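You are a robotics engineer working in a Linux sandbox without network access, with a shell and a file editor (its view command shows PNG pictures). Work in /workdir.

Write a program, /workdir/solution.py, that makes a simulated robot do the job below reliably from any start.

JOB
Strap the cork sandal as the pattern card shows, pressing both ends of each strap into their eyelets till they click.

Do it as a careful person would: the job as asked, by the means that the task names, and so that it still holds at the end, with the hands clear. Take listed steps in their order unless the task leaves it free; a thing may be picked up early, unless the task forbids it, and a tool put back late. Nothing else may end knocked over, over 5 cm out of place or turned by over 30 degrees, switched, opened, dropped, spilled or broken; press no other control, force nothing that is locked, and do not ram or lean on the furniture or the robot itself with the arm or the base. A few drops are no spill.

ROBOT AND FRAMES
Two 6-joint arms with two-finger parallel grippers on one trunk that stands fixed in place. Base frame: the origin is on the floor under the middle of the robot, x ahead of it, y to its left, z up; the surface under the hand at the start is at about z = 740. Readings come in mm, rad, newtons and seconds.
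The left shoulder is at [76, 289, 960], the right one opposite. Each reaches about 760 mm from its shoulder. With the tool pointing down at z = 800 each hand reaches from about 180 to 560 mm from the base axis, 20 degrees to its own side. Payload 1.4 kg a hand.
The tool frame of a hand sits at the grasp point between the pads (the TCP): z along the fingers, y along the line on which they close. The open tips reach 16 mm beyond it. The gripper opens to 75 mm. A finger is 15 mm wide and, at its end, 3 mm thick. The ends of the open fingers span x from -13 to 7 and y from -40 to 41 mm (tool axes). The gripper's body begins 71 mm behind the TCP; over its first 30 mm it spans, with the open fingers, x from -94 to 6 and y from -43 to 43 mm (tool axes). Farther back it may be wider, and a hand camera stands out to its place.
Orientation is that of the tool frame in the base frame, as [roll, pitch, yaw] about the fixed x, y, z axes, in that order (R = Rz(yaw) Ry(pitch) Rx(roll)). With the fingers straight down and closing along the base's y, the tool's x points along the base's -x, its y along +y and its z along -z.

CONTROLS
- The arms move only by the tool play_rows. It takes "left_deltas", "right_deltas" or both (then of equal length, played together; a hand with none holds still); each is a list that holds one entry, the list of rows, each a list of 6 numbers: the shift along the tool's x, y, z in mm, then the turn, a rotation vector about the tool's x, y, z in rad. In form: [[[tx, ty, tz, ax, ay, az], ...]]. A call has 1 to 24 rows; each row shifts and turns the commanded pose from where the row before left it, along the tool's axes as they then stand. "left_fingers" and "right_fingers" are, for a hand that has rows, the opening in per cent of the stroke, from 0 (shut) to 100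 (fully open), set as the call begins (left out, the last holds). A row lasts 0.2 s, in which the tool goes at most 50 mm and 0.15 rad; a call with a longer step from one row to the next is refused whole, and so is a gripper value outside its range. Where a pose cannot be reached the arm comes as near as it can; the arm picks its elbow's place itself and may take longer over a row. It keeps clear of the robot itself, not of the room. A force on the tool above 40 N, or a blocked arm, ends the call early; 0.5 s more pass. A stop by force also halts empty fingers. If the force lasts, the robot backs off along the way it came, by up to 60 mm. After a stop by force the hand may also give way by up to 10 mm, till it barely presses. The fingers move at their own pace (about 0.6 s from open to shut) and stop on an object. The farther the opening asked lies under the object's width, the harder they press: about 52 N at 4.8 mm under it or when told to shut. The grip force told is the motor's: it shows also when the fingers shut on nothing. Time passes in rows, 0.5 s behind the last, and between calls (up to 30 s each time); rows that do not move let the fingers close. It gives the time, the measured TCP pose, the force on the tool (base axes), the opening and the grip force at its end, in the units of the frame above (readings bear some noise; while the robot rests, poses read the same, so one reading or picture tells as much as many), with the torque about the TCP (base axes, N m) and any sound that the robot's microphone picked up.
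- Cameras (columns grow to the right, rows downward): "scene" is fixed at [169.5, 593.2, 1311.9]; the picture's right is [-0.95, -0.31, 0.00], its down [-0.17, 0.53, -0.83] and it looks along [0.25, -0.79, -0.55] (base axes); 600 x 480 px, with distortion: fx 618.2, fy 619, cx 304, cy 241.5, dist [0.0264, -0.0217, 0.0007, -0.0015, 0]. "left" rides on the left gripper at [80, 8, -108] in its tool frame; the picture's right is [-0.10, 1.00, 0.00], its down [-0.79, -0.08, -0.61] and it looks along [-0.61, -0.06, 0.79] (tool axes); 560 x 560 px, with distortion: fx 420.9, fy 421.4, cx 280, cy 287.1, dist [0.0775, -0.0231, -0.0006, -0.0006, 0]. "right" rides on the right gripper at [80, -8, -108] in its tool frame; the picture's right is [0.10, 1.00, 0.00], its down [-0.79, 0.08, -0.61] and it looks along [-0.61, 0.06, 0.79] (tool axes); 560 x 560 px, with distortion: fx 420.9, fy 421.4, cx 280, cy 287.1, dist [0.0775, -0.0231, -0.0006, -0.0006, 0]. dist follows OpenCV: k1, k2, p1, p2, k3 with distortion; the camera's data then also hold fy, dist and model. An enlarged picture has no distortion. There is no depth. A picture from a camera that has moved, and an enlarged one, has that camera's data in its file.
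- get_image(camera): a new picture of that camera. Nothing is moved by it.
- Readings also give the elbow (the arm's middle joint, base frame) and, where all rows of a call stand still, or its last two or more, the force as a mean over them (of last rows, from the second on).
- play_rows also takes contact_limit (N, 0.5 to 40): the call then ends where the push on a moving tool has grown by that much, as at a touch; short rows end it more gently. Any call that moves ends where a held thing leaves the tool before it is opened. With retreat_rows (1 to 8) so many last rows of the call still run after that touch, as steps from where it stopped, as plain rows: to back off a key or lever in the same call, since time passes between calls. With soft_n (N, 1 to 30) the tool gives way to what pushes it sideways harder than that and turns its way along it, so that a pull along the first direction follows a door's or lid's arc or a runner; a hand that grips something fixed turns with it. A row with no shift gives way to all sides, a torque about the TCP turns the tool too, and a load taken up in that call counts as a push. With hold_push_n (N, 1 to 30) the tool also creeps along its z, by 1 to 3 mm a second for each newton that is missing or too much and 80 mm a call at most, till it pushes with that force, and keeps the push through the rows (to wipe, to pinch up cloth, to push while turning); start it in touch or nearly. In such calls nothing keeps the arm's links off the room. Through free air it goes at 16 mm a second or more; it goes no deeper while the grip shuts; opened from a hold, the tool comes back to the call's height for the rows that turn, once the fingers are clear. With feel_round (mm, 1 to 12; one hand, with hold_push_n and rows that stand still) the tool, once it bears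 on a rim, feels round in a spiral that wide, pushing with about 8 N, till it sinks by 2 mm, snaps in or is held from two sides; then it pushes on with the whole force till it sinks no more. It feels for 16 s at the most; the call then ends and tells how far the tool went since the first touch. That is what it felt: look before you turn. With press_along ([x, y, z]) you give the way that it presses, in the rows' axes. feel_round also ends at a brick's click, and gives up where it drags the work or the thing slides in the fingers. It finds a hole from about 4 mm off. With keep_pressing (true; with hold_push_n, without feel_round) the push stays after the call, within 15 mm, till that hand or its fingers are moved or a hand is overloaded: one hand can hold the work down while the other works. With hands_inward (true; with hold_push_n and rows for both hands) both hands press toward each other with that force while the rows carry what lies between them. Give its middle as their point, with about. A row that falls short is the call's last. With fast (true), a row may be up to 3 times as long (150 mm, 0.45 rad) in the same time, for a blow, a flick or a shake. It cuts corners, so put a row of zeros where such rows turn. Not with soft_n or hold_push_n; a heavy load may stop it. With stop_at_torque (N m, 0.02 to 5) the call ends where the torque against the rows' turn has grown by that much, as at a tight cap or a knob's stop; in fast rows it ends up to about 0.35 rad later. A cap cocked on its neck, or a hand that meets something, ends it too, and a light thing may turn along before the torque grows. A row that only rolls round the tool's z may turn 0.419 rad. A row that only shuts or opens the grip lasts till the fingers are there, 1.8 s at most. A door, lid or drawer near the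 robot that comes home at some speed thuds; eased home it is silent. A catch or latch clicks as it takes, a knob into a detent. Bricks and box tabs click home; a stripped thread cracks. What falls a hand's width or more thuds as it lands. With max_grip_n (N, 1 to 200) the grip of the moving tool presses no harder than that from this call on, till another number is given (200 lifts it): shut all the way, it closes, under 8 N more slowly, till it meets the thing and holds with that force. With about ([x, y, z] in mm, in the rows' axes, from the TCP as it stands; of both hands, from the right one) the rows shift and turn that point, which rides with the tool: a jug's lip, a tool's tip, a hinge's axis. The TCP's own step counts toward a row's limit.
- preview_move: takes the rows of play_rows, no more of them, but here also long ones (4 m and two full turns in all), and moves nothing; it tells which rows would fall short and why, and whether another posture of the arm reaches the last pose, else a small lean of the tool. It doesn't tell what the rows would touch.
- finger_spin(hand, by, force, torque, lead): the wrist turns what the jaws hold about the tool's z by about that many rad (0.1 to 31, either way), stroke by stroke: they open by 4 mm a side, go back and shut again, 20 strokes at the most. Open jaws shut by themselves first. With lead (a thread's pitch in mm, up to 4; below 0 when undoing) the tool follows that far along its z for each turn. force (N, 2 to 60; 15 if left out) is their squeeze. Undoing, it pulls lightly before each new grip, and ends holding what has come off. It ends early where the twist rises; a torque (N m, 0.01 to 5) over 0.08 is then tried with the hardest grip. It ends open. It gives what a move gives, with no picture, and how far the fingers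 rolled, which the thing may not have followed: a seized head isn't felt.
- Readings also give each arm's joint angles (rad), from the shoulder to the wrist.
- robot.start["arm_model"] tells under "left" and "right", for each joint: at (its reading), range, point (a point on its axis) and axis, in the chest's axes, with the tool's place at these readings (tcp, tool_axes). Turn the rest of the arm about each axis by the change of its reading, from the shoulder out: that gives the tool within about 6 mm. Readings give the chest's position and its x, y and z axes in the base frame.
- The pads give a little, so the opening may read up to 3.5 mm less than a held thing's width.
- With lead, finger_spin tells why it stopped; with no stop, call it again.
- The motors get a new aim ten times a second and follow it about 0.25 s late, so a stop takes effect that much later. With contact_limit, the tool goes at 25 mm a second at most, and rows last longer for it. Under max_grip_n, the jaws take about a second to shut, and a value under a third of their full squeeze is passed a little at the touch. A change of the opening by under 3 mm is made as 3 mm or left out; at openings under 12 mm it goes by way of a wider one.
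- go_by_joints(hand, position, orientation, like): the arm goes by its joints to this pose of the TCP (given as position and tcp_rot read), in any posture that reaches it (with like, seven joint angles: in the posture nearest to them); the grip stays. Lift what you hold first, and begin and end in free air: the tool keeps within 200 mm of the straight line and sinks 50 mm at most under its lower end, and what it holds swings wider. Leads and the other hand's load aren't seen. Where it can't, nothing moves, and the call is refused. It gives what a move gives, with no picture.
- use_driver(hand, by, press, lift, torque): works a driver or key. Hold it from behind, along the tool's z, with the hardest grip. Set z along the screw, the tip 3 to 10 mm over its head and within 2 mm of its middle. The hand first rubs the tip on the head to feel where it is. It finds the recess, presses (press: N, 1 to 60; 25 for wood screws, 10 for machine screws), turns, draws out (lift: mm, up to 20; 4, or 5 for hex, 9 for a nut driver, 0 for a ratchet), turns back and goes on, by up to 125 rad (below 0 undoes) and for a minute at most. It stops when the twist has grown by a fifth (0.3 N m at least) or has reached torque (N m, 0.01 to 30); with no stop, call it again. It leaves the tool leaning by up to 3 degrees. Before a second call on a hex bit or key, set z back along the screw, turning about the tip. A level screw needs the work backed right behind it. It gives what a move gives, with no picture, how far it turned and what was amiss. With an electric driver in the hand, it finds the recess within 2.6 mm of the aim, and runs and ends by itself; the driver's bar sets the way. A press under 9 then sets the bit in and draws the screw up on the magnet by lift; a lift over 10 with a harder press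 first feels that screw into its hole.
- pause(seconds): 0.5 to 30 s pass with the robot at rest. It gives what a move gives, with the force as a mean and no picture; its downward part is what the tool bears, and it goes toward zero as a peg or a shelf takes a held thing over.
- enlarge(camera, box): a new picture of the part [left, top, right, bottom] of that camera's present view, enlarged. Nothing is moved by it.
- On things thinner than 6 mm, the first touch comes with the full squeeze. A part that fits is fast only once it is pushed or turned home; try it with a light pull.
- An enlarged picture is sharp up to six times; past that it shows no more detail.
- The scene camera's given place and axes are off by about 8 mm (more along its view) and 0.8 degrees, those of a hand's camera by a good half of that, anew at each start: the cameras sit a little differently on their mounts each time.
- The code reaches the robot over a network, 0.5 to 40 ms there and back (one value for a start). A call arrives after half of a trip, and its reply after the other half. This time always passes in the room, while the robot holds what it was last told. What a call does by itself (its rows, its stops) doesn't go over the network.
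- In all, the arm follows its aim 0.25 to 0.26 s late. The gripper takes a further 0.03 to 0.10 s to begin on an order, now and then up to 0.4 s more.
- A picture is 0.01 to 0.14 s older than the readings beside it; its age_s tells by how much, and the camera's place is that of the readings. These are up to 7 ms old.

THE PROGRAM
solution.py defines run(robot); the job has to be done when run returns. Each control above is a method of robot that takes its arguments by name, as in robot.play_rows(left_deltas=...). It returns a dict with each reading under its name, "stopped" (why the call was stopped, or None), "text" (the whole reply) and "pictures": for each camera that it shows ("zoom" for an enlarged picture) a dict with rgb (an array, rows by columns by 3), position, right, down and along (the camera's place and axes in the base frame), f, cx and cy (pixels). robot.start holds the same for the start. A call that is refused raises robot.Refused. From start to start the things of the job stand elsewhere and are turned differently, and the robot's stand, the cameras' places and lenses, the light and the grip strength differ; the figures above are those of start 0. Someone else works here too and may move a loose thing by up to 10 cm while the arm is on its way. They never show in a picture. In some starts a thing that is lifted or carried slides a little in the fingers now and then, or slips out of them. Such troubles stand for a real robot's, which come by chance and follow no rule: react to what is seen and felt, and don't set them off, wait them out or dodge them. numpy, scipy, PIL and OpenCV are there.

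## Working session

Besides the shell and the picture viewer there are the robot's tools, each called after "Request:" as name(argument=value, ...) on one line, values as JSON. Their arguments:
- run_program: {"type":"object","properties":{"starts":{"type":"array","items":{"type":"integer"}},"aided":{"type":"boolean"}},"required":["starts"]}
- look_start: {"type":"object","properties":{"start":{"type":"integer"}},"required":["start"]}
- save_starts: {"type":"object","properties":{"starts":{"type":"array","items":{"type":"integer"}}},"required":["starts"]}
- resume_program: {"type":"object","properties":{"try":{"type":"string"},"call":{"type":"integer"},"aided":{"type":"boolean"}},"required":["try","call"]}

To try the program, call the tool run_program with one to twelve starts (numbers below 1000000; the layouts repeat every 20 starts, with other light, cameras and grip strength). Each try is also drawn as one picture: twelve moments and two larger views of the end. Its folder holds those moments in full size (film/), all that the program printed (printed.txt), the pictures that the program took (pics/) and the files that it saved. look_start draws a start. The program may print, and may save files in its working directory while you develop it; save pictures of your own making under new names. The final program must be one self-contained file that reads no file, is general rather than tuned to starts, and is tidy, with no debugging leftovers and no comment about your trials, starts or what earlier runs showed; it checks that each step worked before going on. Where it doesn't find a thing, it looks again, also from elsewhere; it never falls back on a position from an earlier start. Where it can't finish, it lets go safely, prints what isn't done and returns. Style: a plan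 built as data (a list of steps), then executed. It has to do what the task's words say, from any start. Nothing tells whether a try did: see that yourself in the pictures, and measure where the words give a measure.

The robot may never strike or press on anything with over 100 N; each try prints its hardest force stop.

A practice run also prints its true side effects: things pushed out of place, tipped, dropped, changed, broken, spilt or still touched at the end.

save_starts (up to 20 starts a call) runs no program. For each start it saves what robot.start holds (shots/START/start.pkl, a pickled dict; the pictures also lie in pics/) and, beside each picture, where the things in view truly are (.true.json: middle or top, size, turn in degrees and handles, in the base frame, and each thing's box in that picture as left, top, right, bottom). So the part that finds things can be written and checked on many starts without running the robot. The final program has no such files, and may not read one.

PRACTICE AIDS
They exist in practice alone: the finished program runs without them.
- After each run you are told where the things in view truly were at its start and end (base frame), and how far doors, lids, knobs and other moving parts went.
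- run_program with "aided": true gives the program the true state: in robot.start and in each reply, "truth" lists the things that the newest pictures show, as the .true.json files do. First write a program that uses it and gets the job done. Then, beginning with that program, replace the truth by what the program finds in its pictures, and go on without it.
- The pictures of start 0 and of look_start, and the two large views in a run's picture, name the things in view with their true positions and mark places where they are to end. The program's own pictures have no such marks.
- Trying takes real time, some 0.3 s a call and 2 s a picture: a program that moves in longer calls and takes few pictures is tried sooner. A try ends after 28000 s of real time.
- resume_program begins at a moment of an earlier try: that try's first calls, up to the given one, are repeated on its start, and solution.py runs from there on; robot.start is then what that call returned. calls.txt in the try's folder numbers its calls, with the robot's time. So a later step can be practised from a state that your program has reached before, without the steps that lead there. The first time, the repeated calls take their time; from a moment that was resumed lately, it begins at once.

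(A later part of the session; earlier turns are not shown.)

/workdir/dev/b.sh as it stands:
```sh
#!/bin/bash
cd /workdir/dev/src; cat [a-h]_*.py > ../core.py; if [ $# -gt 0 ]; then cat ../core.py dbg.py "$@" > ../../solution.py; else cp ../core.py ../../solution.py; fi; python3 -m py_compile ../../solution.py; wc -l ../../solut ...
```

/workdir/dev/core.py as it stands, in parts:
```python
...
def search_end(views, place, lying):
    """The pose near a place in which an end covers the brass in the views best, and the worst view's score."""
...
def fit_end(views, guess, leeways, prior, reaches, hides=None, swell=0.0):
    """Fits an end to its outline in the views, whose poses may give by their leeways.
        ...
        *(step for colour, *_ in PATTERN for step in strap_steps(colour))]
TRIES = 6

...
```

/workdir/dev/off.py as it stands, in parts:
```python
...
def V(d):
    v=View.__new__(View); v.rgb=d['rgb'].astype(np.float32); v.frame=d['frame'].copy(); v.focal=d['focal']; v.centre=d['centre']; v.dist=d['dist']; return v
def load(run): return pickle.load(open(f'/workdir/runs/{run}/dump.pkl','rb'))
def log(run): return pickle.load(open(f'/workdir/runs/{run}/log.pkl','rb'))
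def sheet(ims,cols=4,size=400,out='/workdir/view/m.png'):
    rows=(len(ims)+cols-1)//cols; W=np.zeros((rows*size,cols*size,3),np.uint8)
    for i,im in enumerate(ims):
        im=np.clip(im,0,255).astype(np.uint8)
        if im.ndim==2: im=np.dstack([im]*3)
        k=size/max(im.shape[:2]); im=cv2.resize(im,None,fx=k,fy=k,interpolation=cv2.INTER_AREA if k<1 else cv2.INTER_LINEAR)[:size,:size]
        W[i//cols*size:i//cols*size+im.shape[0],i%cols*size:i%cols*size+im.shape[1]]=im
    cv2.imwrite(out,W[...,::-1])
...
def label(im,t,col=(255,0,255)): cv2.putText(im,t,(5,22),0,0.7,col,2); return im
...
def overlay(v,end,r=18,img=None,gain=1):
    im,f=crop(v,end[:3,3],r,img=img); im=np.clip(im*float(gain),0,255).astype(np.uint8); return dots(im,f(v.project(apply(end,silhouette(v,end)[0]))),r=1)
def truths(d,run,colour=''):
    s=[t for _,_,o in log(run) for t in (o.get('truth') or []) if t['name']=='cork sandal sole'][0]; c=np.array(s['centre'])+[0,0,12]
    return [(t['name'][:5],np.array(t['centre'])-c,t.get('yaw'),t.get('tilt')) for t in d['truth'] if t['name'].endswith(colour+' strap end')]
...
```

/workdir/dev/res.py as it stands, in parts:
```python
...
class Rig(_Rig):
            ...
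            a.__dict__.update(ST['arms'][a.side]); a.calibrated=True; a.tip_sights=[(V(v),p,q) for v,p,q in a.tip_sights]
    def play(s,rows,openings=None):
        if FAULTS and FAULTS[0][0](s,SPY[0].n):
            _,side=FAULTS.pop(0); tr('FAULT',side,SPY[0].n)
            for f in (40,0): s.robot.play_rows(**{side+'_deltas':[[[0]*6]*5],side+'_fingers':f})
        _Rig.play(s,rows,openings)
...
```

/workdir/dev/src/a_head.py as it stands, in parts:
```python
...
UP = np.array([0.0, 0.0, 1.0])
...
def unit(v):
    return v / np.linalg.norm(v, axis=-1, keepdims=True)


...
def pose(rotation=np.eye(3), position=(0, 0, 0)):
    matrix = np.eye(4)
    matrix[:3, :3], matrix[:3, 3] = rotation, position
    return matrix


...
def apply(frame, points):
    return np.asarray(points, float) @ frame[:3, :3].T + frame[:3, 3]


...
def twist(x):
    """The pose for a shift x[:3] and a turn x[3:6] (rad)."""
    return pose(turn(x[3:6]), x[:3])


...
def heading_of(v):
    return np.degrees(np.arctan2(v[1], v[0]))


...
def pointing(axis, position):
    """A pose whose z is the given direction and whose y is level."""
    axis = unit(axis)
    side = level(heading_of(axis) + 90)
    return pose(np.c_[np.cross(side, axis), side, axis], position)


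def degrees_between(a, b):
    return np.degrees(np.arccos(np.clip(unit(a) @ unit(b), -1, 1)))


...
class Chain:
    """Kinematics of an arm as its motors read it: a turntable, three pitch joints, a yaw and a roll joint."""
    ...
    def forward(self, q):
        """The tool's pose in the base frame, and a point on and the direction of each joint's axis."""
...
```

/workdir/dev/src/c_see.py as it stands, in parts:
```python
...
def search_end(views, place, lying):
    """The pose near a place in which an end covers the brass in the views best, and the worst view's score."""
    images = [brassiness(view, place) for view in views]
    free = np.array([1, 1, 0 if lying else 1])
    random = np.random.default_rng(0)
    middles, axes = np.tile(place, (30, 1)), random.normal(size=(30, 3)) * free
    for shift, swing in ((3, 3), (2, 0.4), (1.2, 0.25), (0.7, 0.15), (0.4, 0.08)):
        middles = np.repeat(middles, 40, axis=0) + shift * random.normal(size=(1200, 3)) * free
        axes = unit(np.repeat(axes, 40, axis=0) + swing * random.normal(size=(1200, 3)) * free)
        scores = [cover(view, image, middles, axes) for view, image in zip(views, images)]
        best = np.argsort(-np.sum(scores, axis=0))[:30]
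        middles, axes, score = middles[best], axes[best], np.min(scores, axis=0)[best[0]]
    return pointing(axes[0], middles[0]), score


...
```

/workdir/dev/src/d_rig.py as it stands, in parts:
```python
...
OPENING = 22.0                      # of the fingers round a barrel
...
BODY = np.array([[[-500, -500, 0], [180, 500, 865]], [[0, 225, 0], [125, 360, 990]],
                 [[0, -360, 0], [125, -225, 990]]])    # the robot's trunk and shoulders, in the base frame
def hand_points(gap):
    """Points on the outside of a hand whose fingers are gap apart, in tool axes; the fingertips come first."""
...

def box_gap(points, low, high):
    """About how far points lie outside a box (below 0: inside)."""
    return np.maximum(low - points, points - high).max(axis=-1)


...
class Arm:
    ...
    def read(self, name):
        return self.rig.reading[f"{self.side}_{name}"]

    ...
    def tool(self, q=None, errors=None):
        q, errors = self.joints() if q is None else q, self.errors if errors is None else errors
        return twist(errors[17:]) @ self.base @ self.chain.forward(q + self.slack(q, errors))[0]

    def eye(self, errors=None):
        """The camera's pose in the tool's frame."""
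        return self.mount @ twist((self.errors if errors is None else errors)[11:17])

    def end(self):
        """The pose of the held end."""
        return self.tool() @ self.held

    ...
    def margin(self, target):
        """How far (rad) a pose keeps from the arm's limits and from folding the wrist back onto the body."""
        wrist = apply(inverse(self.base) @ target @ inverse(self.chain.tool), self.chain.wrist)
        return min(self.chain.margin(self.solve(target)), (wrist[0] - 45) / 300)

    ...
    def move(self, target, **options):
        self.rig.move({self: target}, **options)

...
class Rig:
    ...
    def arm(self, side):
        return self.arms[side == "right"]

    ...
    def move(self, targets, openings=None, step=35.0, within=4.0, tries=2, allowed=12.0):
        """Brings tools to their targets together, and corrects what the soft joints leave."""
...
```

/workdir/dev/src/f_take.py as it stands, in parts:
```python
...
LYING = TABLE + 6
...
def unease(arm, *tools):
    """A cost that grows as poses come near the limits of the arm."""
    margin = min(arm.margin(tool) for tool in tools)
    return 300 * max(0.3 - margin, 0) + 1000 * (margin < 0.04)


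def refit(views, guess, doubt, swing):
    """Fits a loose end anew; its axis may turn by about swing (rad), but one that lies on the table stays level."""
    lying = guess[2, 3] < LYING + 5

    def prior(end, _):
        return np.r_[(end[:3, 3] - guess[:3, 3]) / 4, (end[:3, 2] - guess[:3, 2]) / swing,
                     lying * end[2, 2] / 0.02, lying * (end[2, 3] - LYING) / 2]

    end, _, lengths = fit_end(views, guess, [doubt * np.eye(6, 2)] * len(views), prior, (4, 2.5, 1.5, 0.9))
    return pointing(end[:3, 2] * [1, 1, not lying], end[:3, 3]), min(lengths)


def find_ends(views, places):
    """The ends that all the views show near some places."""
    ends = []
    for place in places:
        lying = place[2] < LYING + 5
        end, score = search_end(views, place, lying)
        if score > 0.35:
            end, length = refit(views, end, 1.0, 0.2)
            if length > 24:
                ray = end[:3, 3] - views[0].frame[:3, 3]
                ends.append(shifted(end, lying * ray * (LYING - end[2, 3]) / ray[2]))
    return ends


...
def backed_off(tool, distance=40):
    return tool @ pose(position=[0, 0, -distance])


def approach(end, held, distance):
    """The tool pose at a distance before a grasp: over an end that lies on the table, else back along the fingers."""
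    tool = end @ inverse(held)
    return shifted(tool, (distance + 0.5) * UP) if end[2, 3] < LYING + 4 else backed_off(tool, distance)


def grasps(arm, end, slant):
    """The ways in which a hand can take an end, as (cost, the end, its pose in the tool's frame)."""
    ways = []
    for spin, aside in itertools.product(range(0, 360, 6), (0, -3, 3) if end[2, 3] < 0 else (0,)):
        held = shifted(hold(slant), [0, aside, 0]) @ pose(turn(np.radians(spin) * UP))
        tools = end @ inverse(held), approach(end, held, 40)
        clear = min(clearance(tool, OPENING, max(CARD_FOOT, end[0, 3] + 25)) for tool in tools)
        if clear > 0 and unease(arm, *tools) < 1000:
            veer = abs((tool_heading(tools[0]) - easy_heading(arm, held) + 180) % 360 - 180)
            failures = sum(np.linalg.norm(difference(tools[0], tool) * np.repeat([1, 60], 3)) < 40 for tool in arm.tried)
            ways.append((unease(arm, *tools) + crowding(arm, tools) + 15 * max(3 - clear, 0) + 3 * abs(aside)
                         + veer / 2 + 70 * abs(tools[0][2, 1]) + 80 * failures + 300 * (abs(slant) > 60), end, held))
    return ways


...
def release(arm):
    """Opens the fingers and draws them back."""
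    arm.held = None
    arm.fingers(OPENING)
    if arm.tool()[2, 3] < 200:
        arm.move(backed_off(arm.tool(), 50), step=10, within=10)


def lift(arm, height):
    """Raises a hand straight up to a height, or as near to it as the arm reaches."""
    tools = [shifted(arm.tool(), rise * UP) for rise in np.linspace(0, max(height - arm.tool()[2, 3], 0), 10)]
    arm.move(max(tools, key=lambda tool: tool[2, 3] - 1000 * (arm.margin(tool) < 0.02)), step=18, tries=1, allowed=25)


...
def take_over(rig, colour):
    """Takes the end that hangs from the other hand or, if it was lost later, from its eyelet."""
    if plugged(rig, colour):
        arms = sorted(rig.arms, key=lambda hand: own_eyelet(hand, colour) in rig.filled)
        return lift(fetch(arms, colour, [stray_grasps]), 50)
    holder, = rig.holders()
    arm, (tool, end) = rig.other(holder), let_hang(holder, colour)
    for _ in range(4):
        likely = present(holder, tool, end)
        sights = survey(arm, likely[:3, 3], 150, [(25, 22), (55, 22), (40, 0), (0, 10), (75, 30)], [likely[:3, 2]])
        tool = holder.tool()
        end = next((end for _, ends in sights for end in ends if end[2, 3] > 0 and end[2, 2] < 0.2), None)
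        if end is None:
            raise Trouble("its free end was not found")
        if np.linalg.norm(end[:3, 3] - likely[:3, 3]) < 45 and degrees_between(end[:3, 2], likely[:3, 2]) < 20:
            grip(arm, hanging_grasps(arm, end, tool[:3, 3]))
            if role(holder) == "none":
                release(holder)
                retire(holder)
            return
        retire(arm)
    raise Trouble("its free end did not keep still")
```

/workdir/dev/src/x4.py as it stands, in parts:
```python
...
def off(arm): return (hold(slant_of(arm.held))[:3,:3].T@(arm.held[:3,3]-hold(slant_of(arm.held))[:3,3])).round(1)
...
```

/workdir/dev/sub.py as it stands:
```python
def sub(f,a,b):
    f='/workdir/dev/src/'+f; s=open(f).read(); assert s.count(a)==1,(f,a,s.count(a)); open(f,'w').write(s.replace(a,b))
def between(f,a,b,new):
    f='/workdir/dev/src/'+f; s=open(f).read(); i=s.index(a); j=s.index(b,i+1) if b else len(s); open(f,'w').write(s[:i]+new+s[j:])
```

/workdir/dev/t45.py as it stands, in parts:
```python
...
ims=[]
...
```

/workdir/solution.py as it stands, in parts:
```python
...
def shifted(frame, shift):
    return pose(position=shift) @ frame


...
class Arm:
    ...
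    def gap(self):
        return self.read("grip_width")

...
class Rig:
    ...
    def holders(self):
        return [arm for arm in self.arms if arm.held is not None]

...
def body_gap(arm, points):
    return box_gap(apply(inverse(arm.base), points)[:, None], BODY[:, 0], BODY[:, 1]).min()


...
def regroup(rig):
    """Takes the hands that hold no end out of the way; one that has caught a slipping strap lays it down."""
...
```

View /workdir/runs/037_start50/film.png

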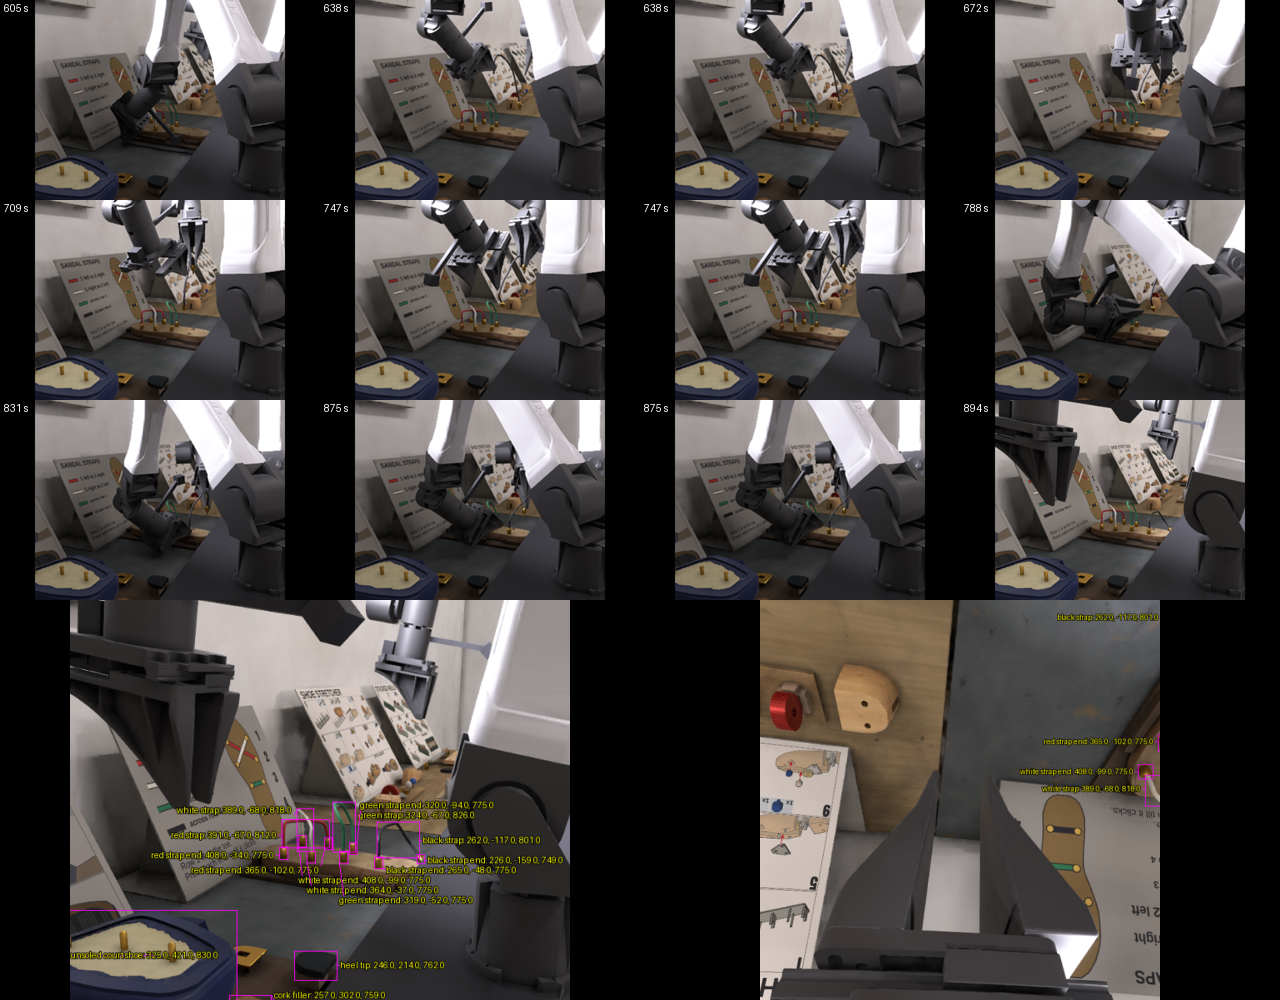

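```bash
cd /workdir && cat > dev/t56.py <<'E'
exec(open('/workdir/dev/off.py').read())
run,lo,hi=sys.argv[1].split(':'); ims=[]
for d in load(run):
    if d['name']=='find_ends' and int(lo)<=d['n']<=int(hi) and len(d['args'][0])==2:
        vs=[V(v) for v in d['args'][0]]
        for p in d['args'][1]:
            e,sc=search_end(vs,p,False)
            def prior(end,_): return np.r_[(end[:3,3]-e[:3,3])/4,(end[:3,2]-e[:3,2])/0.2]
            f,fr,ln=fit_end(vs,e,[np.eye(6,2)]*2,prior,(4,2.5,1.5,0.9))
            t=min(truths(d,run),key=lambda t:np.linalg.norm(t[1]-p))
            print(d['n'],'score %.2f'%sc,'h%.0f d%.0f'%(heading_of(e[:3,2]),90-degrees_between(e[:3,2],-UP)),'-> h%.0f d%.0f'%(heading_of(f[:3,2]),90-degrees_between(f[:3,2],-UP)),np.round(ln),'true dip',90-t[3],'err',(f[:3,3]-t[1]).round(),'off axis',[int(degrees_between(f[:3,3]-v.frame[:3,3],f[:3,2])) for v in vs])
            for v,F in zip(vs,fr): v=V(dict(v.__dict__,frame=F)); ims.append(label(overlay(v,f,22),str(d['n'])))
sheet(ims[:18],6,260)
E
python3 dev/t56.py 037_start50:55:75
```

```text
61 score 0.60 h-80 d47 -> h-78 d48 [24. 29.] true dip 49 err [ -0. -10.  -3.] off axis [24, 34]
65 score 0.35 h80 d-39 -> h90 d-44 [24. 14.] true dip 49 err [-0. -0.  3.] off axis [156, 142]
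65 score 0.40 h-82 d49 -> h-82 d46 [18. 18.] true dip 49 err [-1. -4. -1.] off axis [32, 35]
70 score 0.61 h-74 d47 -> h-77 d50 [21. 39.] true dip 49 err [ 0. -2. -0.] off axis [27, 43]
70 score 0.59 h-83 d49 -> h-77 d50 [22. 39.] true dip 49 err [-0. -3.  0.] off axis [37, 43]
70 score 0.44 h-73 d61 -> h-76 d52 [20. 40.] true dip 49 err [-1. -2.  3.] off axis [30, 41]
73 score 0.59 h-82 d45 -> h-90 d48 [20. 29.] true dip 49 err [-0. -7. -3.] off axis [25, 15]
73 score 0.60 h98 d-27 -> h94 d-42 [31. 29.] true dip 49 err [-3. -5.  0.] off axis [152, 162]
73 score 0.48 h71 d-62 -> h81 d-44 [20. 22.] true dip 49 err [-1. -2.  1.] off axis [142, 170]
73 score 0.58 h-79 d50 -> h-78 d51 [39. 19.] true dip 49 err [ 0. -2. -1.] off axis [43, 24]
```

View /workdir/view/m.png

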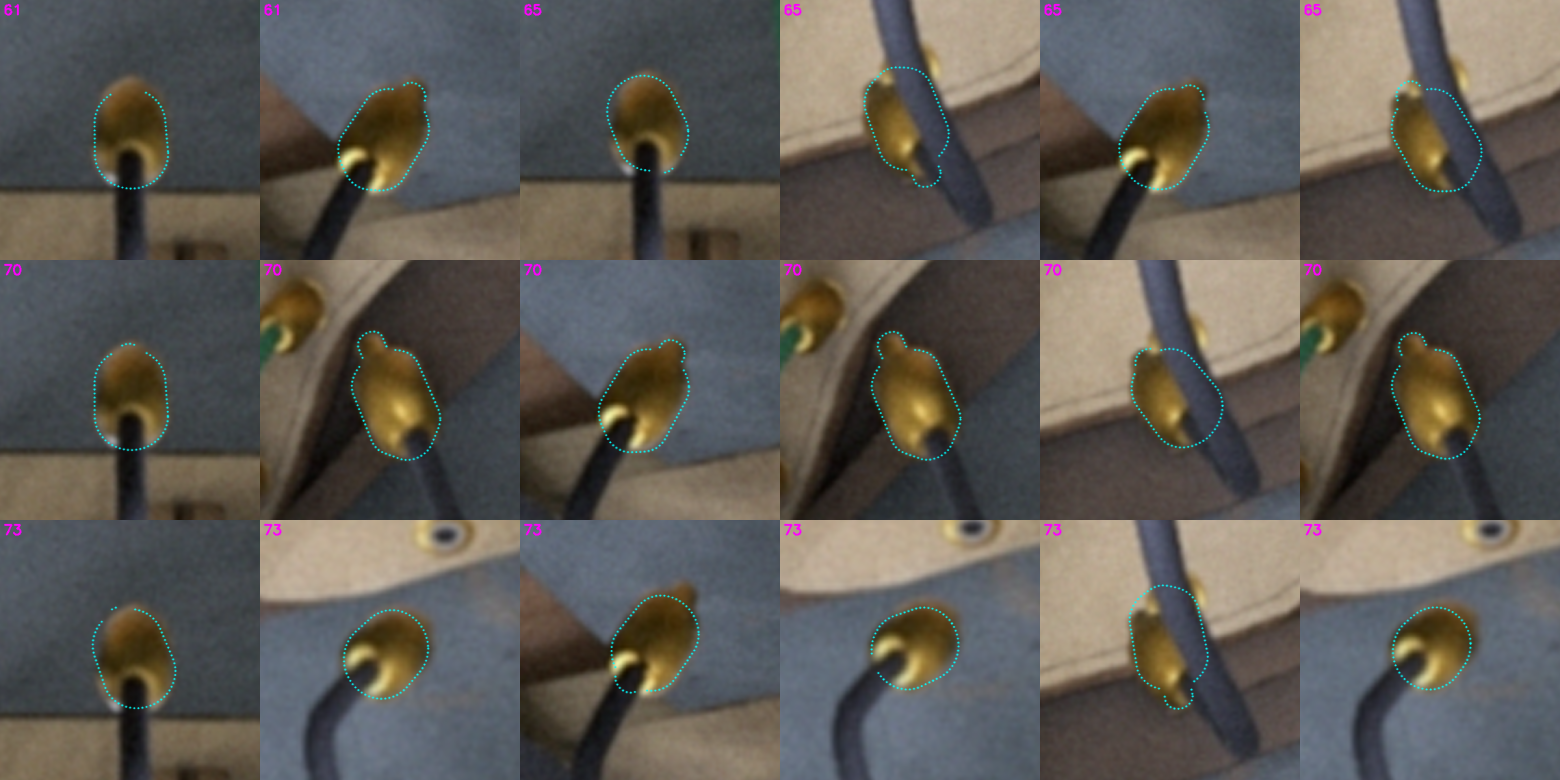

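```bash
cd /workdir && python3 - <<'E'
exec(open('/workdir/dev/sub.py').read())
sub('f_take.py','''    end, _, lengths = fit_end(views, guess, [doubt * np.eye(6, 2)] * len(views), prior, (4, 2.5, 1.5, 0.9))
    return pointing(end[:3, 2] * [1, 1, not lying], end[:3, 3]), min(lengths)''',
'''    end, _, lengths = fit_end(views, guess, [doubt * np.eye(6, 2)] * len(views), prior, (4, 2.5, 1.5, 0.9),
                              swell=0.1 * (len(views) > 1))
    return pointing(end[:3, 2] * [1, 1, not lying], end[:3, 3]), min(np.mean(lengths), 1.4 * min(lengths))''')
sub('c_see.py','''        axes = unit(np.repeat(axes, 40, axis=0) + swing * random.normal(size=(1200, 3)) * free)
''','''        axes = unit(np.repeat(axes, 40, axis=0) + swing * random.normal(size=(1200, 3)) * free)
        axes[axes[:, 2] > 0.3] *= -1    # no loose end points upwards
''')
sub('f_take.py','''        tool = holder.tool()
        end = next((end for _, ends in sights for end in ends if end[2, 3] > 0 and end[2, 2] < 0.2), None)
''','''        tool, end = holder.tool(), next((end for _, ends in sights for end in ends if end[2, 3] > 0), None)
''')
E
dev/b.sh; cat > dev/t57.py <<'E'
exec(open('/workdir/dev/off.py').read())
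for run in sys.argv[1:]:
  for d in load(run):
    if d['name']=='find_ends' and len(d['args'][0])==2 and d['args'][1]:
        vs=[V(v) for v in d['args'][0]]; s=''
        for p in d['args'][1]:
            t=min(truths(d,run),key=lambda t:np.linalg.norm(t[1]-p))
            if np.linalg.norm(t[1]-p)>12: continue
            for tag,E in ('old',[e for e in d['out'] if np.linalg.norm(e[:3,3]-p)<15]),('new',find_ends(vs,[p])):
                s+=' %s %s'%(tag,['%.0f mm d%+.0f'%(np.linalg.norm(e[:3,3]-t[1]),t[3]-degrees_between(e[:3,2],-UP)) for e in E])
        print(run[-2:],d['n'],s,end=' |')
  print()
E
python3 dev/t57.py 033_start45 033_start46 033_start47 033_start48 037_start50 > /tmp/a & python3 dev/t57.py 033_start50 033_start51 033_start53 033_start54; wait; cat /tmp/a
```

```text
1695 ../../solution.py
50 95  old ['1 mm d+1'] new ['1 mm d+1'] |50 290  old ['2 mm d+1'] new ['2 mm d-1'] |50 441  old ['8 mm d+0'] new ['1 mm d-1'] |50 573  old ['4 mm d-24'] new ['3 mm d-25'] |50 597  old ['8 mm d+2'] new ['1 mm d+0'] |
51 94  old ['2 mm d+2'] new ['1 mm d+1'] |51 230  old ['3 mm d-2'] new ['1 mm d-1'] |51 370  old ['7 mm d-0'] new ['1 mm d-1'] |51 497  old ['4 mm d+1'] new ['1 mm d-1'] |
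53 101  old ['5 mm d-5'] new ['9 mm d-5'] |53 247  old ['7 mm d+0'] new ['2 mm d-2'] |53 385  old ['8 mm d+1'] new ['1 mm d+1'] |53 516  old ['5 mm d-145'] new ['6 mm d-28'] |53 521  old ['3 mm d+3'] new ['2 mm d-0'] |
54 96  old ['2 mm d+1'] new ['1 mm d+1'] |54 212  old ['2 mm d-0'] new ['1 mm d-0'] |54 357  old ['3 mm d+0'] new ['2 mm d+0'] |54 496  old ['3 mm d+1'] new ['1 mm d+0'] |
45 96  old ['5 mm d+1'] new ['0 mm d+1'] |45 229  old ['9 mm d+1'] new ['1 mm d+1'] |45 349  old ['7 mm d+0'] new ['1 mm d+0'] |45 474  old ['11 mm d-1'] new ['1 mm d-1'] |
46 95  old ['3 mm d-1'] new ['1 mm d-1'] |46 230  old ['1 mm d+1'] new ['2 mm d+1'] |46 370  old ['7 mm d-1'] new ['2 mm d-1'] |46 507  old ['4 mm d-1'] new ['1 mm d-1'] |
47 107  old ['2 mm d-0'] new ['4 mm d-0'] |47 249  old ['5 mm d+2'] new ['2 mm d+2'] |47 360  old ['4 mm d-2'] new ['1 mm d-2'] |47 502  old ['5 mm d+0'] new ['1 mm d-0'] |
48 100  old ['6 mm d+3'] new ['1 mm d+3'] |48 251  old ['4 mm d+1'] new ['2 mm d+1'] |48 361  old ['11 mm d-0'] new ['2 mm d+0'] |48 489  old ['5 mm d+0'] new ['0 mm d-0'] |
50 16  old ['2 mm d+1'] new ['1 mm d+0'] |50 44  old [] new ['2 mm d-2'] |50 47  old [] new ['3 mm d+1'] |50 47  old [] new ['4 mm d-5'] |50 50  old ['5 mm d+2'] new ['2 mm d+2'] |50 61  old [] new ['2 mm d+1'] |50 65  old [] new ['2 mm d+9'] |50 65  old [] new ['2 mm d+1'] |50 70  old [] new ['2 mm d+0'] |50 70  old [] new ['3 mm d-1'] |50 70  old [] new ['2 mm d+4'] |50 73  old [] new ['2 mm d-2'] |50 73  old ['5 mm d-92'] new ['1 mm d+1'] |50 73  old [] new [] |50 73  old [] new ['2 mm d-4'] |50 86  old [] new ['2 mm d-1'] |50 89  old [] new ['1 mm d+1'] |50 89  old [] new ['2 mm d-3'] |50 95  old ['2 mm d+1'] new ['2 mm d+3'] |50 106  old [] new ['5 mm d-59'] |50 109  old [] new ['2 mm d+1'] |50 109  old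 [] new ['2 mm d-3'] |50 112  old [] new ['2 mm d+2'] |50 112  old [] new ['2 mm d-4'] |50 112  old ['6 mm d+4'] new ['2 mm d+0'] |
```

```bash
cd /workdir && sed -n '1p;$p' runs/037_start50/calls.txt; grep -c . runs/037_start50/calls.txt; grep " 871.8 s" runs/037_start50/calls.txt; python3 - <<'E'
s=open('/workdir/dev/res.py').read()
s=s.replace("    def play(s,rows,openings=None):","        if not s.holders() and min(a.gap() for a in s.arms)<8: regroup(s)\n    def play(s,rows,openings=None):")
open('/workdir/dev/res.py','w').write(s)
E
python3 dev/res.py 037_start50 184 "[]"; sed -i 's/^TRIES = 6/TRIES = 2/' solution.py
```

```text
1 5.5 s play_rows
758 893.9 s play_rows
758
742 871.8 s play_rows
1783 ../../solution.py
```

Request:
resume_program(try="runs/037_start50", call=742, aided=true)

```text
start 50: the program ran to its end; ended at 931 s after 54 calls; force stops 0; side effects: none; picture: runs/038_start50/film.png
truly, at the start (base frame, mm): red strap middle [344.0, -162.0, 744.0]; red strap end middle [265.0, -168.0, 746.0], turned -85.0 degrees; red strap end middle [422.0, -155.0, 746.0], turned -85.0 degrees; white strap middle [363.0, 111.0, 744.0]; white strap end middle [276.0, 125.0, 746.0], turned -99.0 degrees; white strap end middle [450.0, 98.0, 746.0], turned -99.0 degrees; green strap middle [302.0, -255.0, 744.0]; green strap end middle [398.0, -276.0, 746.0], turned -103.0 degrees; black strap middle [325.0, 19.0, 743.0]; black strap end middle [214.0, 14.0, 746.0], turned -88.0 degrees; black strap end middle [435.0, 23.0, 746.0], turned -88.0 degrees; cork sandal sole middle [335.0, -69.0, 760.0], turned 0.0 degrees; heel tip middle [246.0, 214.0, 762.0], turned -180.0 degrees; heel plate middle [324.0, 214.0, 759.0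], turned -180.0 degrees; heel block middle [370.0, -430.0, 762.0], turned -90.0 degrees; block heel middle [399.0, 214.0, 764.0], turned -180.0 degrees
truly, at the end (base frame, mm): red strap middle [391.0, -67.0, 812.0]; red strap end middle [408.0, -34.0, 775.0], turned -139.0 degrees; red strap end middle [364.0, -102.0, 775.0], turned -158.0 degrees; white strap middle [389.0, -68.0, 818.0]; white strap end middle [408.0, -99.0, 775.0], turned -42.0 degrees; white strap end middle [364.0, -36.0, 775.0], turned -5.0 degrees; green strap middle [324.0, -67.0, 826.0]; green strap end middle [319.0, -52.0, 775.0], turned -154.0 degrees; green strap end middle [320.0, -94.0, 775.0], turned -155.0 degrees; black strap middle [265.0, -116.0, 802.0]; black strap end middle [232.0, -158.0, 749.0], turned -1.0 degrees; black strap end middle [265.0, -48.0, 775.0], turned 22.0 degrees; unsoled court shoe middle [325.0, 421.0, 830.0], turned -180.0 degrees; cork sandal sole middle [334.0, -68.0, 760.0], turned 0.0 degrees; cork filler middle [257.0, 302.0, 759.0], turned -180.0 degrees; rubber tread middle [387.0, 302.0, 760.0], turned -180.0 degrees
Could not take the black strap's other end: a hand fell short of its pose
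Could not clear the hands: a hand fell short of its pose
Could not take the black strap's other end: a hand fell short of its pose
Could not let go: a hand fell short of its pose
Could not let go: a hand fell short of its pose
Not done: eyelet 4R (black)
54 calls
```

```bash
cd /workdir && cat runs/038_start50/trace.txt | cut -c1-200 | head -20; python3 - <<'E'
exec(open('/workdir/dev/off.py').read())
L=log('038_start50'); D=load('038_start50')
for d in D:
    if d['name']=='find_ends': print(d['n'],[np.round(p) for p in d['args'][1]],[(e[:3,3].round(),int(heading_of(e[:3,2])),int(90-degrees_between(e[:3,2],-UP))) for e in d['out']])
for i,(n,k,o) in enumerate(L):
    if n=='play_rows' and i>12:
        for s in('left','right'):
            if s+'_deltas' in k: print(i,s,len(k[s+'_deltas'][0]),np.round(o[s+'_position']),np.round(o[s+'_joint angles'],2),np.round(o[s+'_force']),np.round(o[s+'_grip_width']))
E
```

```text
FAILED a hand fell short of its pose
29 take the black strap's other end [] t 907.9 7
FAILED a hand fell short of its pose
40 take the black strap's other end [] t 917.9 8
17 [array([-101.,  -91.,  -22.])] [(array([-101.,  -89.,  -26.]), 156, 0)]
20 [array([-101.,  -91.,  -22.])] []
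20 [array([-100.,  -91.,  -21.])] [(array([-101.,  -87.,  -26.]), 82, 0)]
14 right 1 [ 231. -143.  920.] [ 0.74 -0.17  0.    2.2   0.91  1.7   0.53] [ 1.  0. -4.] 75.0
15 right 7 [ 268. -185.  923.] [ 0.31  0.01  0.    2.06  1.04  1.17 -0.44] [-4.  0. -1.] 75.0
16 right 2 [ 267. -188.  886.] [ 0.29  0.07  0.    2.16  0.91  1.16 -0.47] [-0.  0.  3.] 75.0
19 right 8 [ 265. -222.  851.] [-0.02 -0.    0.    2.44  0.79  0.82 -1.55] [ 3. -1. -1.] 75.0
21 right 1 [ 266. -222.  852.] [-0.02  0.    0.    2.44  0.79  0.81 -1.56] [-2.  1. -0.] 22.0
23 right 3 [ 231. -172.  794.] [ 0.19  0.23  0.    2.55  0.41  0.76 -1.07] [ 0. -0.  3.] 22.0
25 right 7 [ 227. -184.  772.] [ 0.13  0.2   0.    2.76  0.    0.8  -0.75] [ 3. -0. -4.] 22.0
26 right 1 [ 228. -184.  772.] [ 0.13  0.19  0.    2.76  0.    0.8  -0.75] [ 3.  0. -2.] 22.0
28 right 3 [ 228. -184.  772.] [ 0.13  0.19  0.    2.76  0.    0.8  -0.75] [ 2.  0. -2.] 22.0
29 right 3 [ 228. -184.  772.] [ 0.13  0.19  0.    2.76  0.    0.8  -0.75] [ 2.  0. -3.] 22.0
30 left 4 [279. 338. 963.] [-0.19 -0.16  0.    2.02  1.13  1.52 -0.13] [2. 0. 0.] 22.0
31 left 5 [ 271.  336. 1012.] [-0.18 -0.18  0.    1.85  1.33  1.52 -0.12] [ 3.  0. -1.] 22.0
33 left 2 [277. 338. 965.] [-0.19 -0.16  0.    2.02  1.14  1.52 -0.13] [ 1. -0.  2.] 22.0
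34 right 4 [ 228. -184.  772.] [ 0.13  0.19  0.    2.76  0.    0.8  -0.75] [ 2.  0. -2.] 22.0
35 right 6 [ 227. -201.  786.] [ 0.04  0.12  0.    2.74  0.18  0.8  -0.85] [ 0.  1. -3.] 22.0
36 right 3 [ 227. -201.  786.] [ 0.04  0.12  0.    2.74  0.18  0.8  -0.85] [-0.  1. -3.] 22.0
37 right 1 [ 228. -201.  787.] [ 0.04  0.12  0.    2.73  0.19  0.8  -0.85] [ 1. -0.  0.] 75.0
40 right 2 [ 228. -200.  791.] [ 0.05  0.1   0.    2.73  0.21  0.8  -0.85] [-0. -0. -4.] 75.0
41 left 4 [277. 338. 964.] [-0.19 -0.16  0.    2.02  1.14  1.52 -0.13] [-0. -0.  3.] 22.0
42 left 5 [ 271.  338. 1012.] [-0.19 -0.17  0.    1.84  1.33  1.52 -0.13] [-2. -1. -3.] 22.0
44 left 2 [276. 337. 963.] [-0.18 -0.16  0.    2.02  1.14  1.52 -0.14] [-1.  2.  2.] 22.0
45 right 4 [ 228. -200.  791.] [ 0.04  0.1   0.    2.73  0.21  0.8  -0.85] [-1.  0.  1.] 22.0
46 right 6 [ 228. -204.  795.] [ 0.03  0.08  0.    2.72  0.26  0.8  -0.87] [ 2.  1. -2.] 22.0
47 right 5 [ 228. -204.  795.] [ 0.03  0.08  0.    2.72  0.26  0.8  -0.87] [ 2.  0. -2.] 22.0
48 left 4 [276. 337. 963.] [-0.18 -0.16  0.    2.02  1.14  1.52 -0.14] [-1. -0.  1.] 22.0
49 left 5 [ 270.  337. 1011.] [-0.19 -0.18  0.    1.84  1.34  1.52 -0.13] [ 1. -1. -2.] 22.0
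51 left 2 [279. 339. 964.] [-0.19 -0.15  0.    2.01  1.14  1.52 -0.13] [-2. -1.  1.] 22.0
52 right 4 [ 228. -204.  795.] [ 0.03  0.08  0.    2.72  0.26  0.8  -0.87] [ 2. -0. -2.] 22.0
53 right 6 [ 228. -204.  795.] [ 0.03  0.08  0.    2.72  0.26  0.8  -0.87] [ 2.  0. -2.] 22.0
54 right 6 [ 228. -204.  795.] [ 0.03  0.08  0.    2.72  0.26  0.8  -0.87] [ 1.  0. -1.] 22.0
```

```bash
cd /workdir && python3 - <<'E'
exec(open('/workdir/dev/off.py').read())
L=log('038_start50'); ch=Chain(L[0][2],'right'); print(ch.limits.T)
for i in (23,25,29,35,40,46,47,53):
    n,k,o=L[i]; T=pose(Rotation.from_euler('xyz',o['right_tcp_rot']).as_matrix(),o['right_position']); P=apply(T,hand_points(o['right_grip_width']))
    g=box_gap(P[:,None],BODY[:,0],BODY[:,1]); j=np.unravel_index(g.argmin(),g.shape)
    p=L[i-1][2] if L[i-1][0]=='play_rows' else [x[2] for x in L[:i] if x[0]=='play_rows'][-1]; S=pose(Rotation.from_euler('xyz',p['right_tcp_rot']).as_matrix(),p['right_position'])
    for r in k['right_deltas'][0]: S=S@twist(np.array(r))
    print(i,'gap %.0f'%g.min(),j[1],hand_points(22)[j[0]],P[j[0]].round(),'at',T[:3,3].round(),'asked',S[:3,3].round(),'wrist',ch.forward(np.delete(o['right_joint angles'],2))[1][3:5].round().tolist(),[l for l in o['text'].split('\n') if not l.startswith(('left','right','chest','t:','truth'))])
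print([ (i,o['text'][:200]) for i,(n,k,o) in enumerate(L) if n=='preview_move' and i in(22,38,39)])
E
```

```text
[[-2.58 -1.54  0.03 -1.54  0.03 -2.06]
 [ 3.02  2.06  3.05  1.54  3.11  2.06]]
23 gap 6 0 [  7.  60. -71.] [ 186. -217.  862.] at [ 231. -172.  794.] asked [ 232. -173.  794.] wrist [[279.0, -258.0, 1009.0], [314.0, -251.0, 934.0]] []
25 gap -28 0 [  99.   17. -127.] [ 152. -322.  809.] at [ 227. -184.  772.] asked [ 228. -187.  769.] wrist [[234.0, -278.0, 988.0], [285.0, -272.0, 922.0]] []
29 gap -28 0 [  99.   17. -127.] [ 152. -322.  810.] at [ 228. -184.  772.] asked [ 229. -177.  759.] wrist [[233.0, -278.0, 989.0], [285.0, -272.0, 924.0]] []
35 gap -30 0 [  99.   17. -127.] [ 150. -338.  825.] at [ 227. -201.  786.] asked [ 223. -220.  808.] wrist [[238.0, -293.0, 1004.0], [285.0, -291.0, 934.0]] []
40 gap -29 0 [  99.   17. -127.] [ 151. -337.  830.] at [ 228. -200.  791.] asked [ 228. -201.  828.] wrist [[239.0, -292.0, 1009.0], [286.0, -290.0, 939.0]] []
46 gap -29 0 [  99.   17. -127.] [ 151. -341.  834.] at [ 228. -204.  795.] asked [ 222. -235.  827.] wrist [[240.0, -296.0, 1013.0], [285.0, -294.0, 943.0]] []
47 gap -29 0 [  99.   17. -127.] [ 151. -341.  834.] at [ 228. -204.  795.] asked [ 222. -235.  827.] wrist [[240.0, -296.0, 1013.0], [285.0, -294.0, 943.0]] []
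53 gap -29 0 [  99.   17. -127.] [ 151. -341.  834.] at [ 228. -204.  795.] asked [ 222. -239.  831.] wrist [[240.0, -296.0, 1013.0], [285.0, -294.0, 943.0]] []
[(22, 'every row is in reach'), (38, "right hand would fall short: row 1, 2, 3, 4 (row 1: the arm would meet the robot's body; short by 18.0 mm and 0.279 rad; another posture of the arm reaches the last pose)"), (39, 'every row is in reach')]
```

```bash
cd /workdir && python3 - <<'E'
exec(open('/workdir/dev/sub.py').read())
sub('f_take.py','''        if clear > 0 and unease(arm, *tools) < 1000:''','''        if clear > 0 and unease(arm, *tools) < 1000 and min(body_gap(arm, apply(tool, HAND)) for tool in tools) > 0:''')
sub('d_rig.py','''def box_gap(points, low, high):''','''HAND = hand_points(OPENING)


def box_gap(points, low, high):''')
sub('f_take.py','''    lying = guess[2, 3] < LYING + 5

    def prior''','''    lying = guess[2, 3] < LYING + 5 and abs(guess[2, 2]) < 0.1

    def prior''')
sub('f_take.py','''    """The ends that all the views show near some places."""
    ends = []
    for place in places:
        lying = place[2] < LYING + 5
''','''    """The ends that all the views show near some places; with a single view, those that lie on the table."""
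    ends, lying = [], len(views) == 1
    for place in places:
''')
sub('f_take.py','''    return shifted(tool, (distance + 0.5) * UP) if end[2, 3] < LYING + 4 else backed_off(tool, distance)''',
'''    return shifted(tool, (distance + 0.5) * UP) if end[2, 3] < LYING + 3 else backed_off(tool, distance)''')
sub('f_take.py','''step=10, within=10)''','''step=10, within=10, allowed=np.inf)''')
sub('f_take.py','''    arm.move(max(tools, key=lambda tool: tool[2, 3] - 1000 * (arm.margin(tool) < 0.02)), step=18, tries=1, allowed=25)''',
'''    tool = max(tools, key=lambda tool: tool[2, 3] - 1000 * (arm.margin(tool) < 0.02))
    arm.move(tool, step=18, tries=1, allowed=np.inf)''')
E
dev/b.sh; python3 - <<'E'
exec(open('/workdir/dev/off.py').read())
import os
for r in sorted(os.listdir('runs')):
    if r[:3] in('033',):
        L=log(r); out=[]
        for i,(n,k,o) in enumerate(L):
            if n!='play_rows': continue
            for s in('left','right'):
                T=pose(Rotation.from_euler('xyz',o[s+'_tcp_rot']).as_matrix(),o[s+'_position']); out.append((round(box_gap(apply(T,HAND)[:,None],BODY[:,0],BODY[:,1]).min()),i,s))
        print(r,min(out),end=' ')
E
python3 dev/res.py 037_start50 184 "[]"; sed -i 's/^TRIES = 6/TRIES = 2/' solution.py
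```

```text
1698 ../../solution.py
033_start45 (19, 419, 'right') 033_start46 (12, 506, 'right') 033_start47 (23, 95, 'left') 033_start48 (21, 247, 'right') 033_start50 (-1, 602, 'right') 033_start51 (10, 592, 'right') 033_start53 (8, 77, 'right') 033_start54 (23, 503, 'right') 1786 ../../solution.py
```

Request:
resume_program(try="runs/037_start50", call=742, aided=true)

```text
start 50: the program ran to its end; ended at 938 s after 54 calls; force stops 1, the hardest at 44 N; side effects: none; picture: runs/039_start50/film.png
truly, at the start (base frame, mm): red strap middle [344.0, -162.0, 744.0]; red strap end middle [265.0, -168.0, 746.0], turned -85.0 degrees; red strap end middle [422.0, -155.0, 746.0], turned -85.0 degrees; white strap middle [363.0, 111.0, 744.0]; white strap end middle [276.0, 125.0, 746.0], turned -99.0 degrees; white strap end middle [450.0, 98.0, 746.0], turned -99.0 degrees; green strap middle [302.0, -255.0, 744.0]; green strap end middle [398.0, -276.0, 746.0], turned -103.0 degrees; black strap middle [325.0, 19.0, 743.0]; black strap end middle [214.0, 14.0, 746.0], turned -88.0 degrees; black strap end middle [435.0, 23.0, 746.0], turned -88.0 degrees; cork sandal sole middle [335.0, -69.0, 760.0], turned 0.0 degrees; heel tip middle [246.0, 214.0, 762.0], turned -180.0 degrees; heel plate middle [324.0, 214.0, 759.0], turned -180.0 degrees; heel block middle [370.0, -430.0, 762.0], turned -90.0 degrees; block heel middle [399.0, 214.0, 764.0], turned -180.0 degrees
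truly, at the end (base frame, mm): red strap middle [391.0, -67.0, 812.0]; red strap end middle [408.0, -35.0, 775.0], turned -139.0 degrees; red strap end middle [364.0, -102.0, 775.0], turned -159.0 degrees; white strap middle [389.0, -69.0, 818.0]; white strap end middle [408.0, -100.0, 775.0], turned -42.0 degrees; white strap end middle [364.0, -37.0, 775.0], turned -5.0 degrees; green strap middle [324.0, -68.0, 826.0]; green strap end middle [319.0, -52.0, 775.0], turned -154.0 degrees; green strap end middle [320.0, -94.0, 775.0], turned -156.0 degrees; black strap middle [276.0, -103.0, 804.0]; black strap end middle [250.0, -134.0, 747.0], turned 43.0 degrees; black strap end middle [265.0, -48.0, 775.0], turned 22.0 degrees; unsoled court shoe middle [325.0, 421.0, 830.0], turned -180.0 degrees; cork filler middle [257.0, 302.0, 759.0], turned -180.0 degrees; heel tip middle [246.0, 214.0, 762.0], turned -180.0 degrees; parts board middle [325.0, 262.0, 752.0], turned -90.0 degrees
Could not take the black strap's other end: stopped in row 4 (right hand): the force on the tool passed its limit at 44 N (the readings are from after the stop); the commanded pose is now the measured one
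Could not clear the hands: a pose is out of reach
Could not take the black strap's other end: a hand fell short of its pose
Not done: eyelet 4R (black)
54 calls
```

```bash
cd /workdir; cat dev/b.sh; wc -l dev/src/*; ls runs | tail -20
```

```text
#!/bin/bash
cd /workdir/dev/src; cat [a-h]_*.py > ../core.py; if [ $# -gt 0 ]; then cat ../core.py dbg.py "$@" > ../../solution.py; else cp ../core.py ../../solution.py; fi; python3 -m py_compile ../../solution.py; wc -l ../../solution.py
   199 dev/src/a_head.py
   150 dev/src/b_view.py
   239 dev/src/c_see.py
   250 dev/src/d_rig.py
    36 dev/src/dbg.py
   221 dev/src/e_cal.py
   307 dev/src/f_take.py
   254 dev/src/g_press.py
    78 dev/src/h_run.py
    17 dev/src/x1.py
    22 dev/src/x2.py
    20 dev/src/x3.py
    32 dev/src/x4.py
    20 dev/src/x5.py
  1845 total
032_start41
032_start43
032_start44
032_start46
032_start47
032_start52
033_start45
033_start46
033_start47
033_start48
033_start50
033_start51
033_start53
033_start54
034_start50
035_start50
036_start50
037_start50
038_start50
039_start50
```

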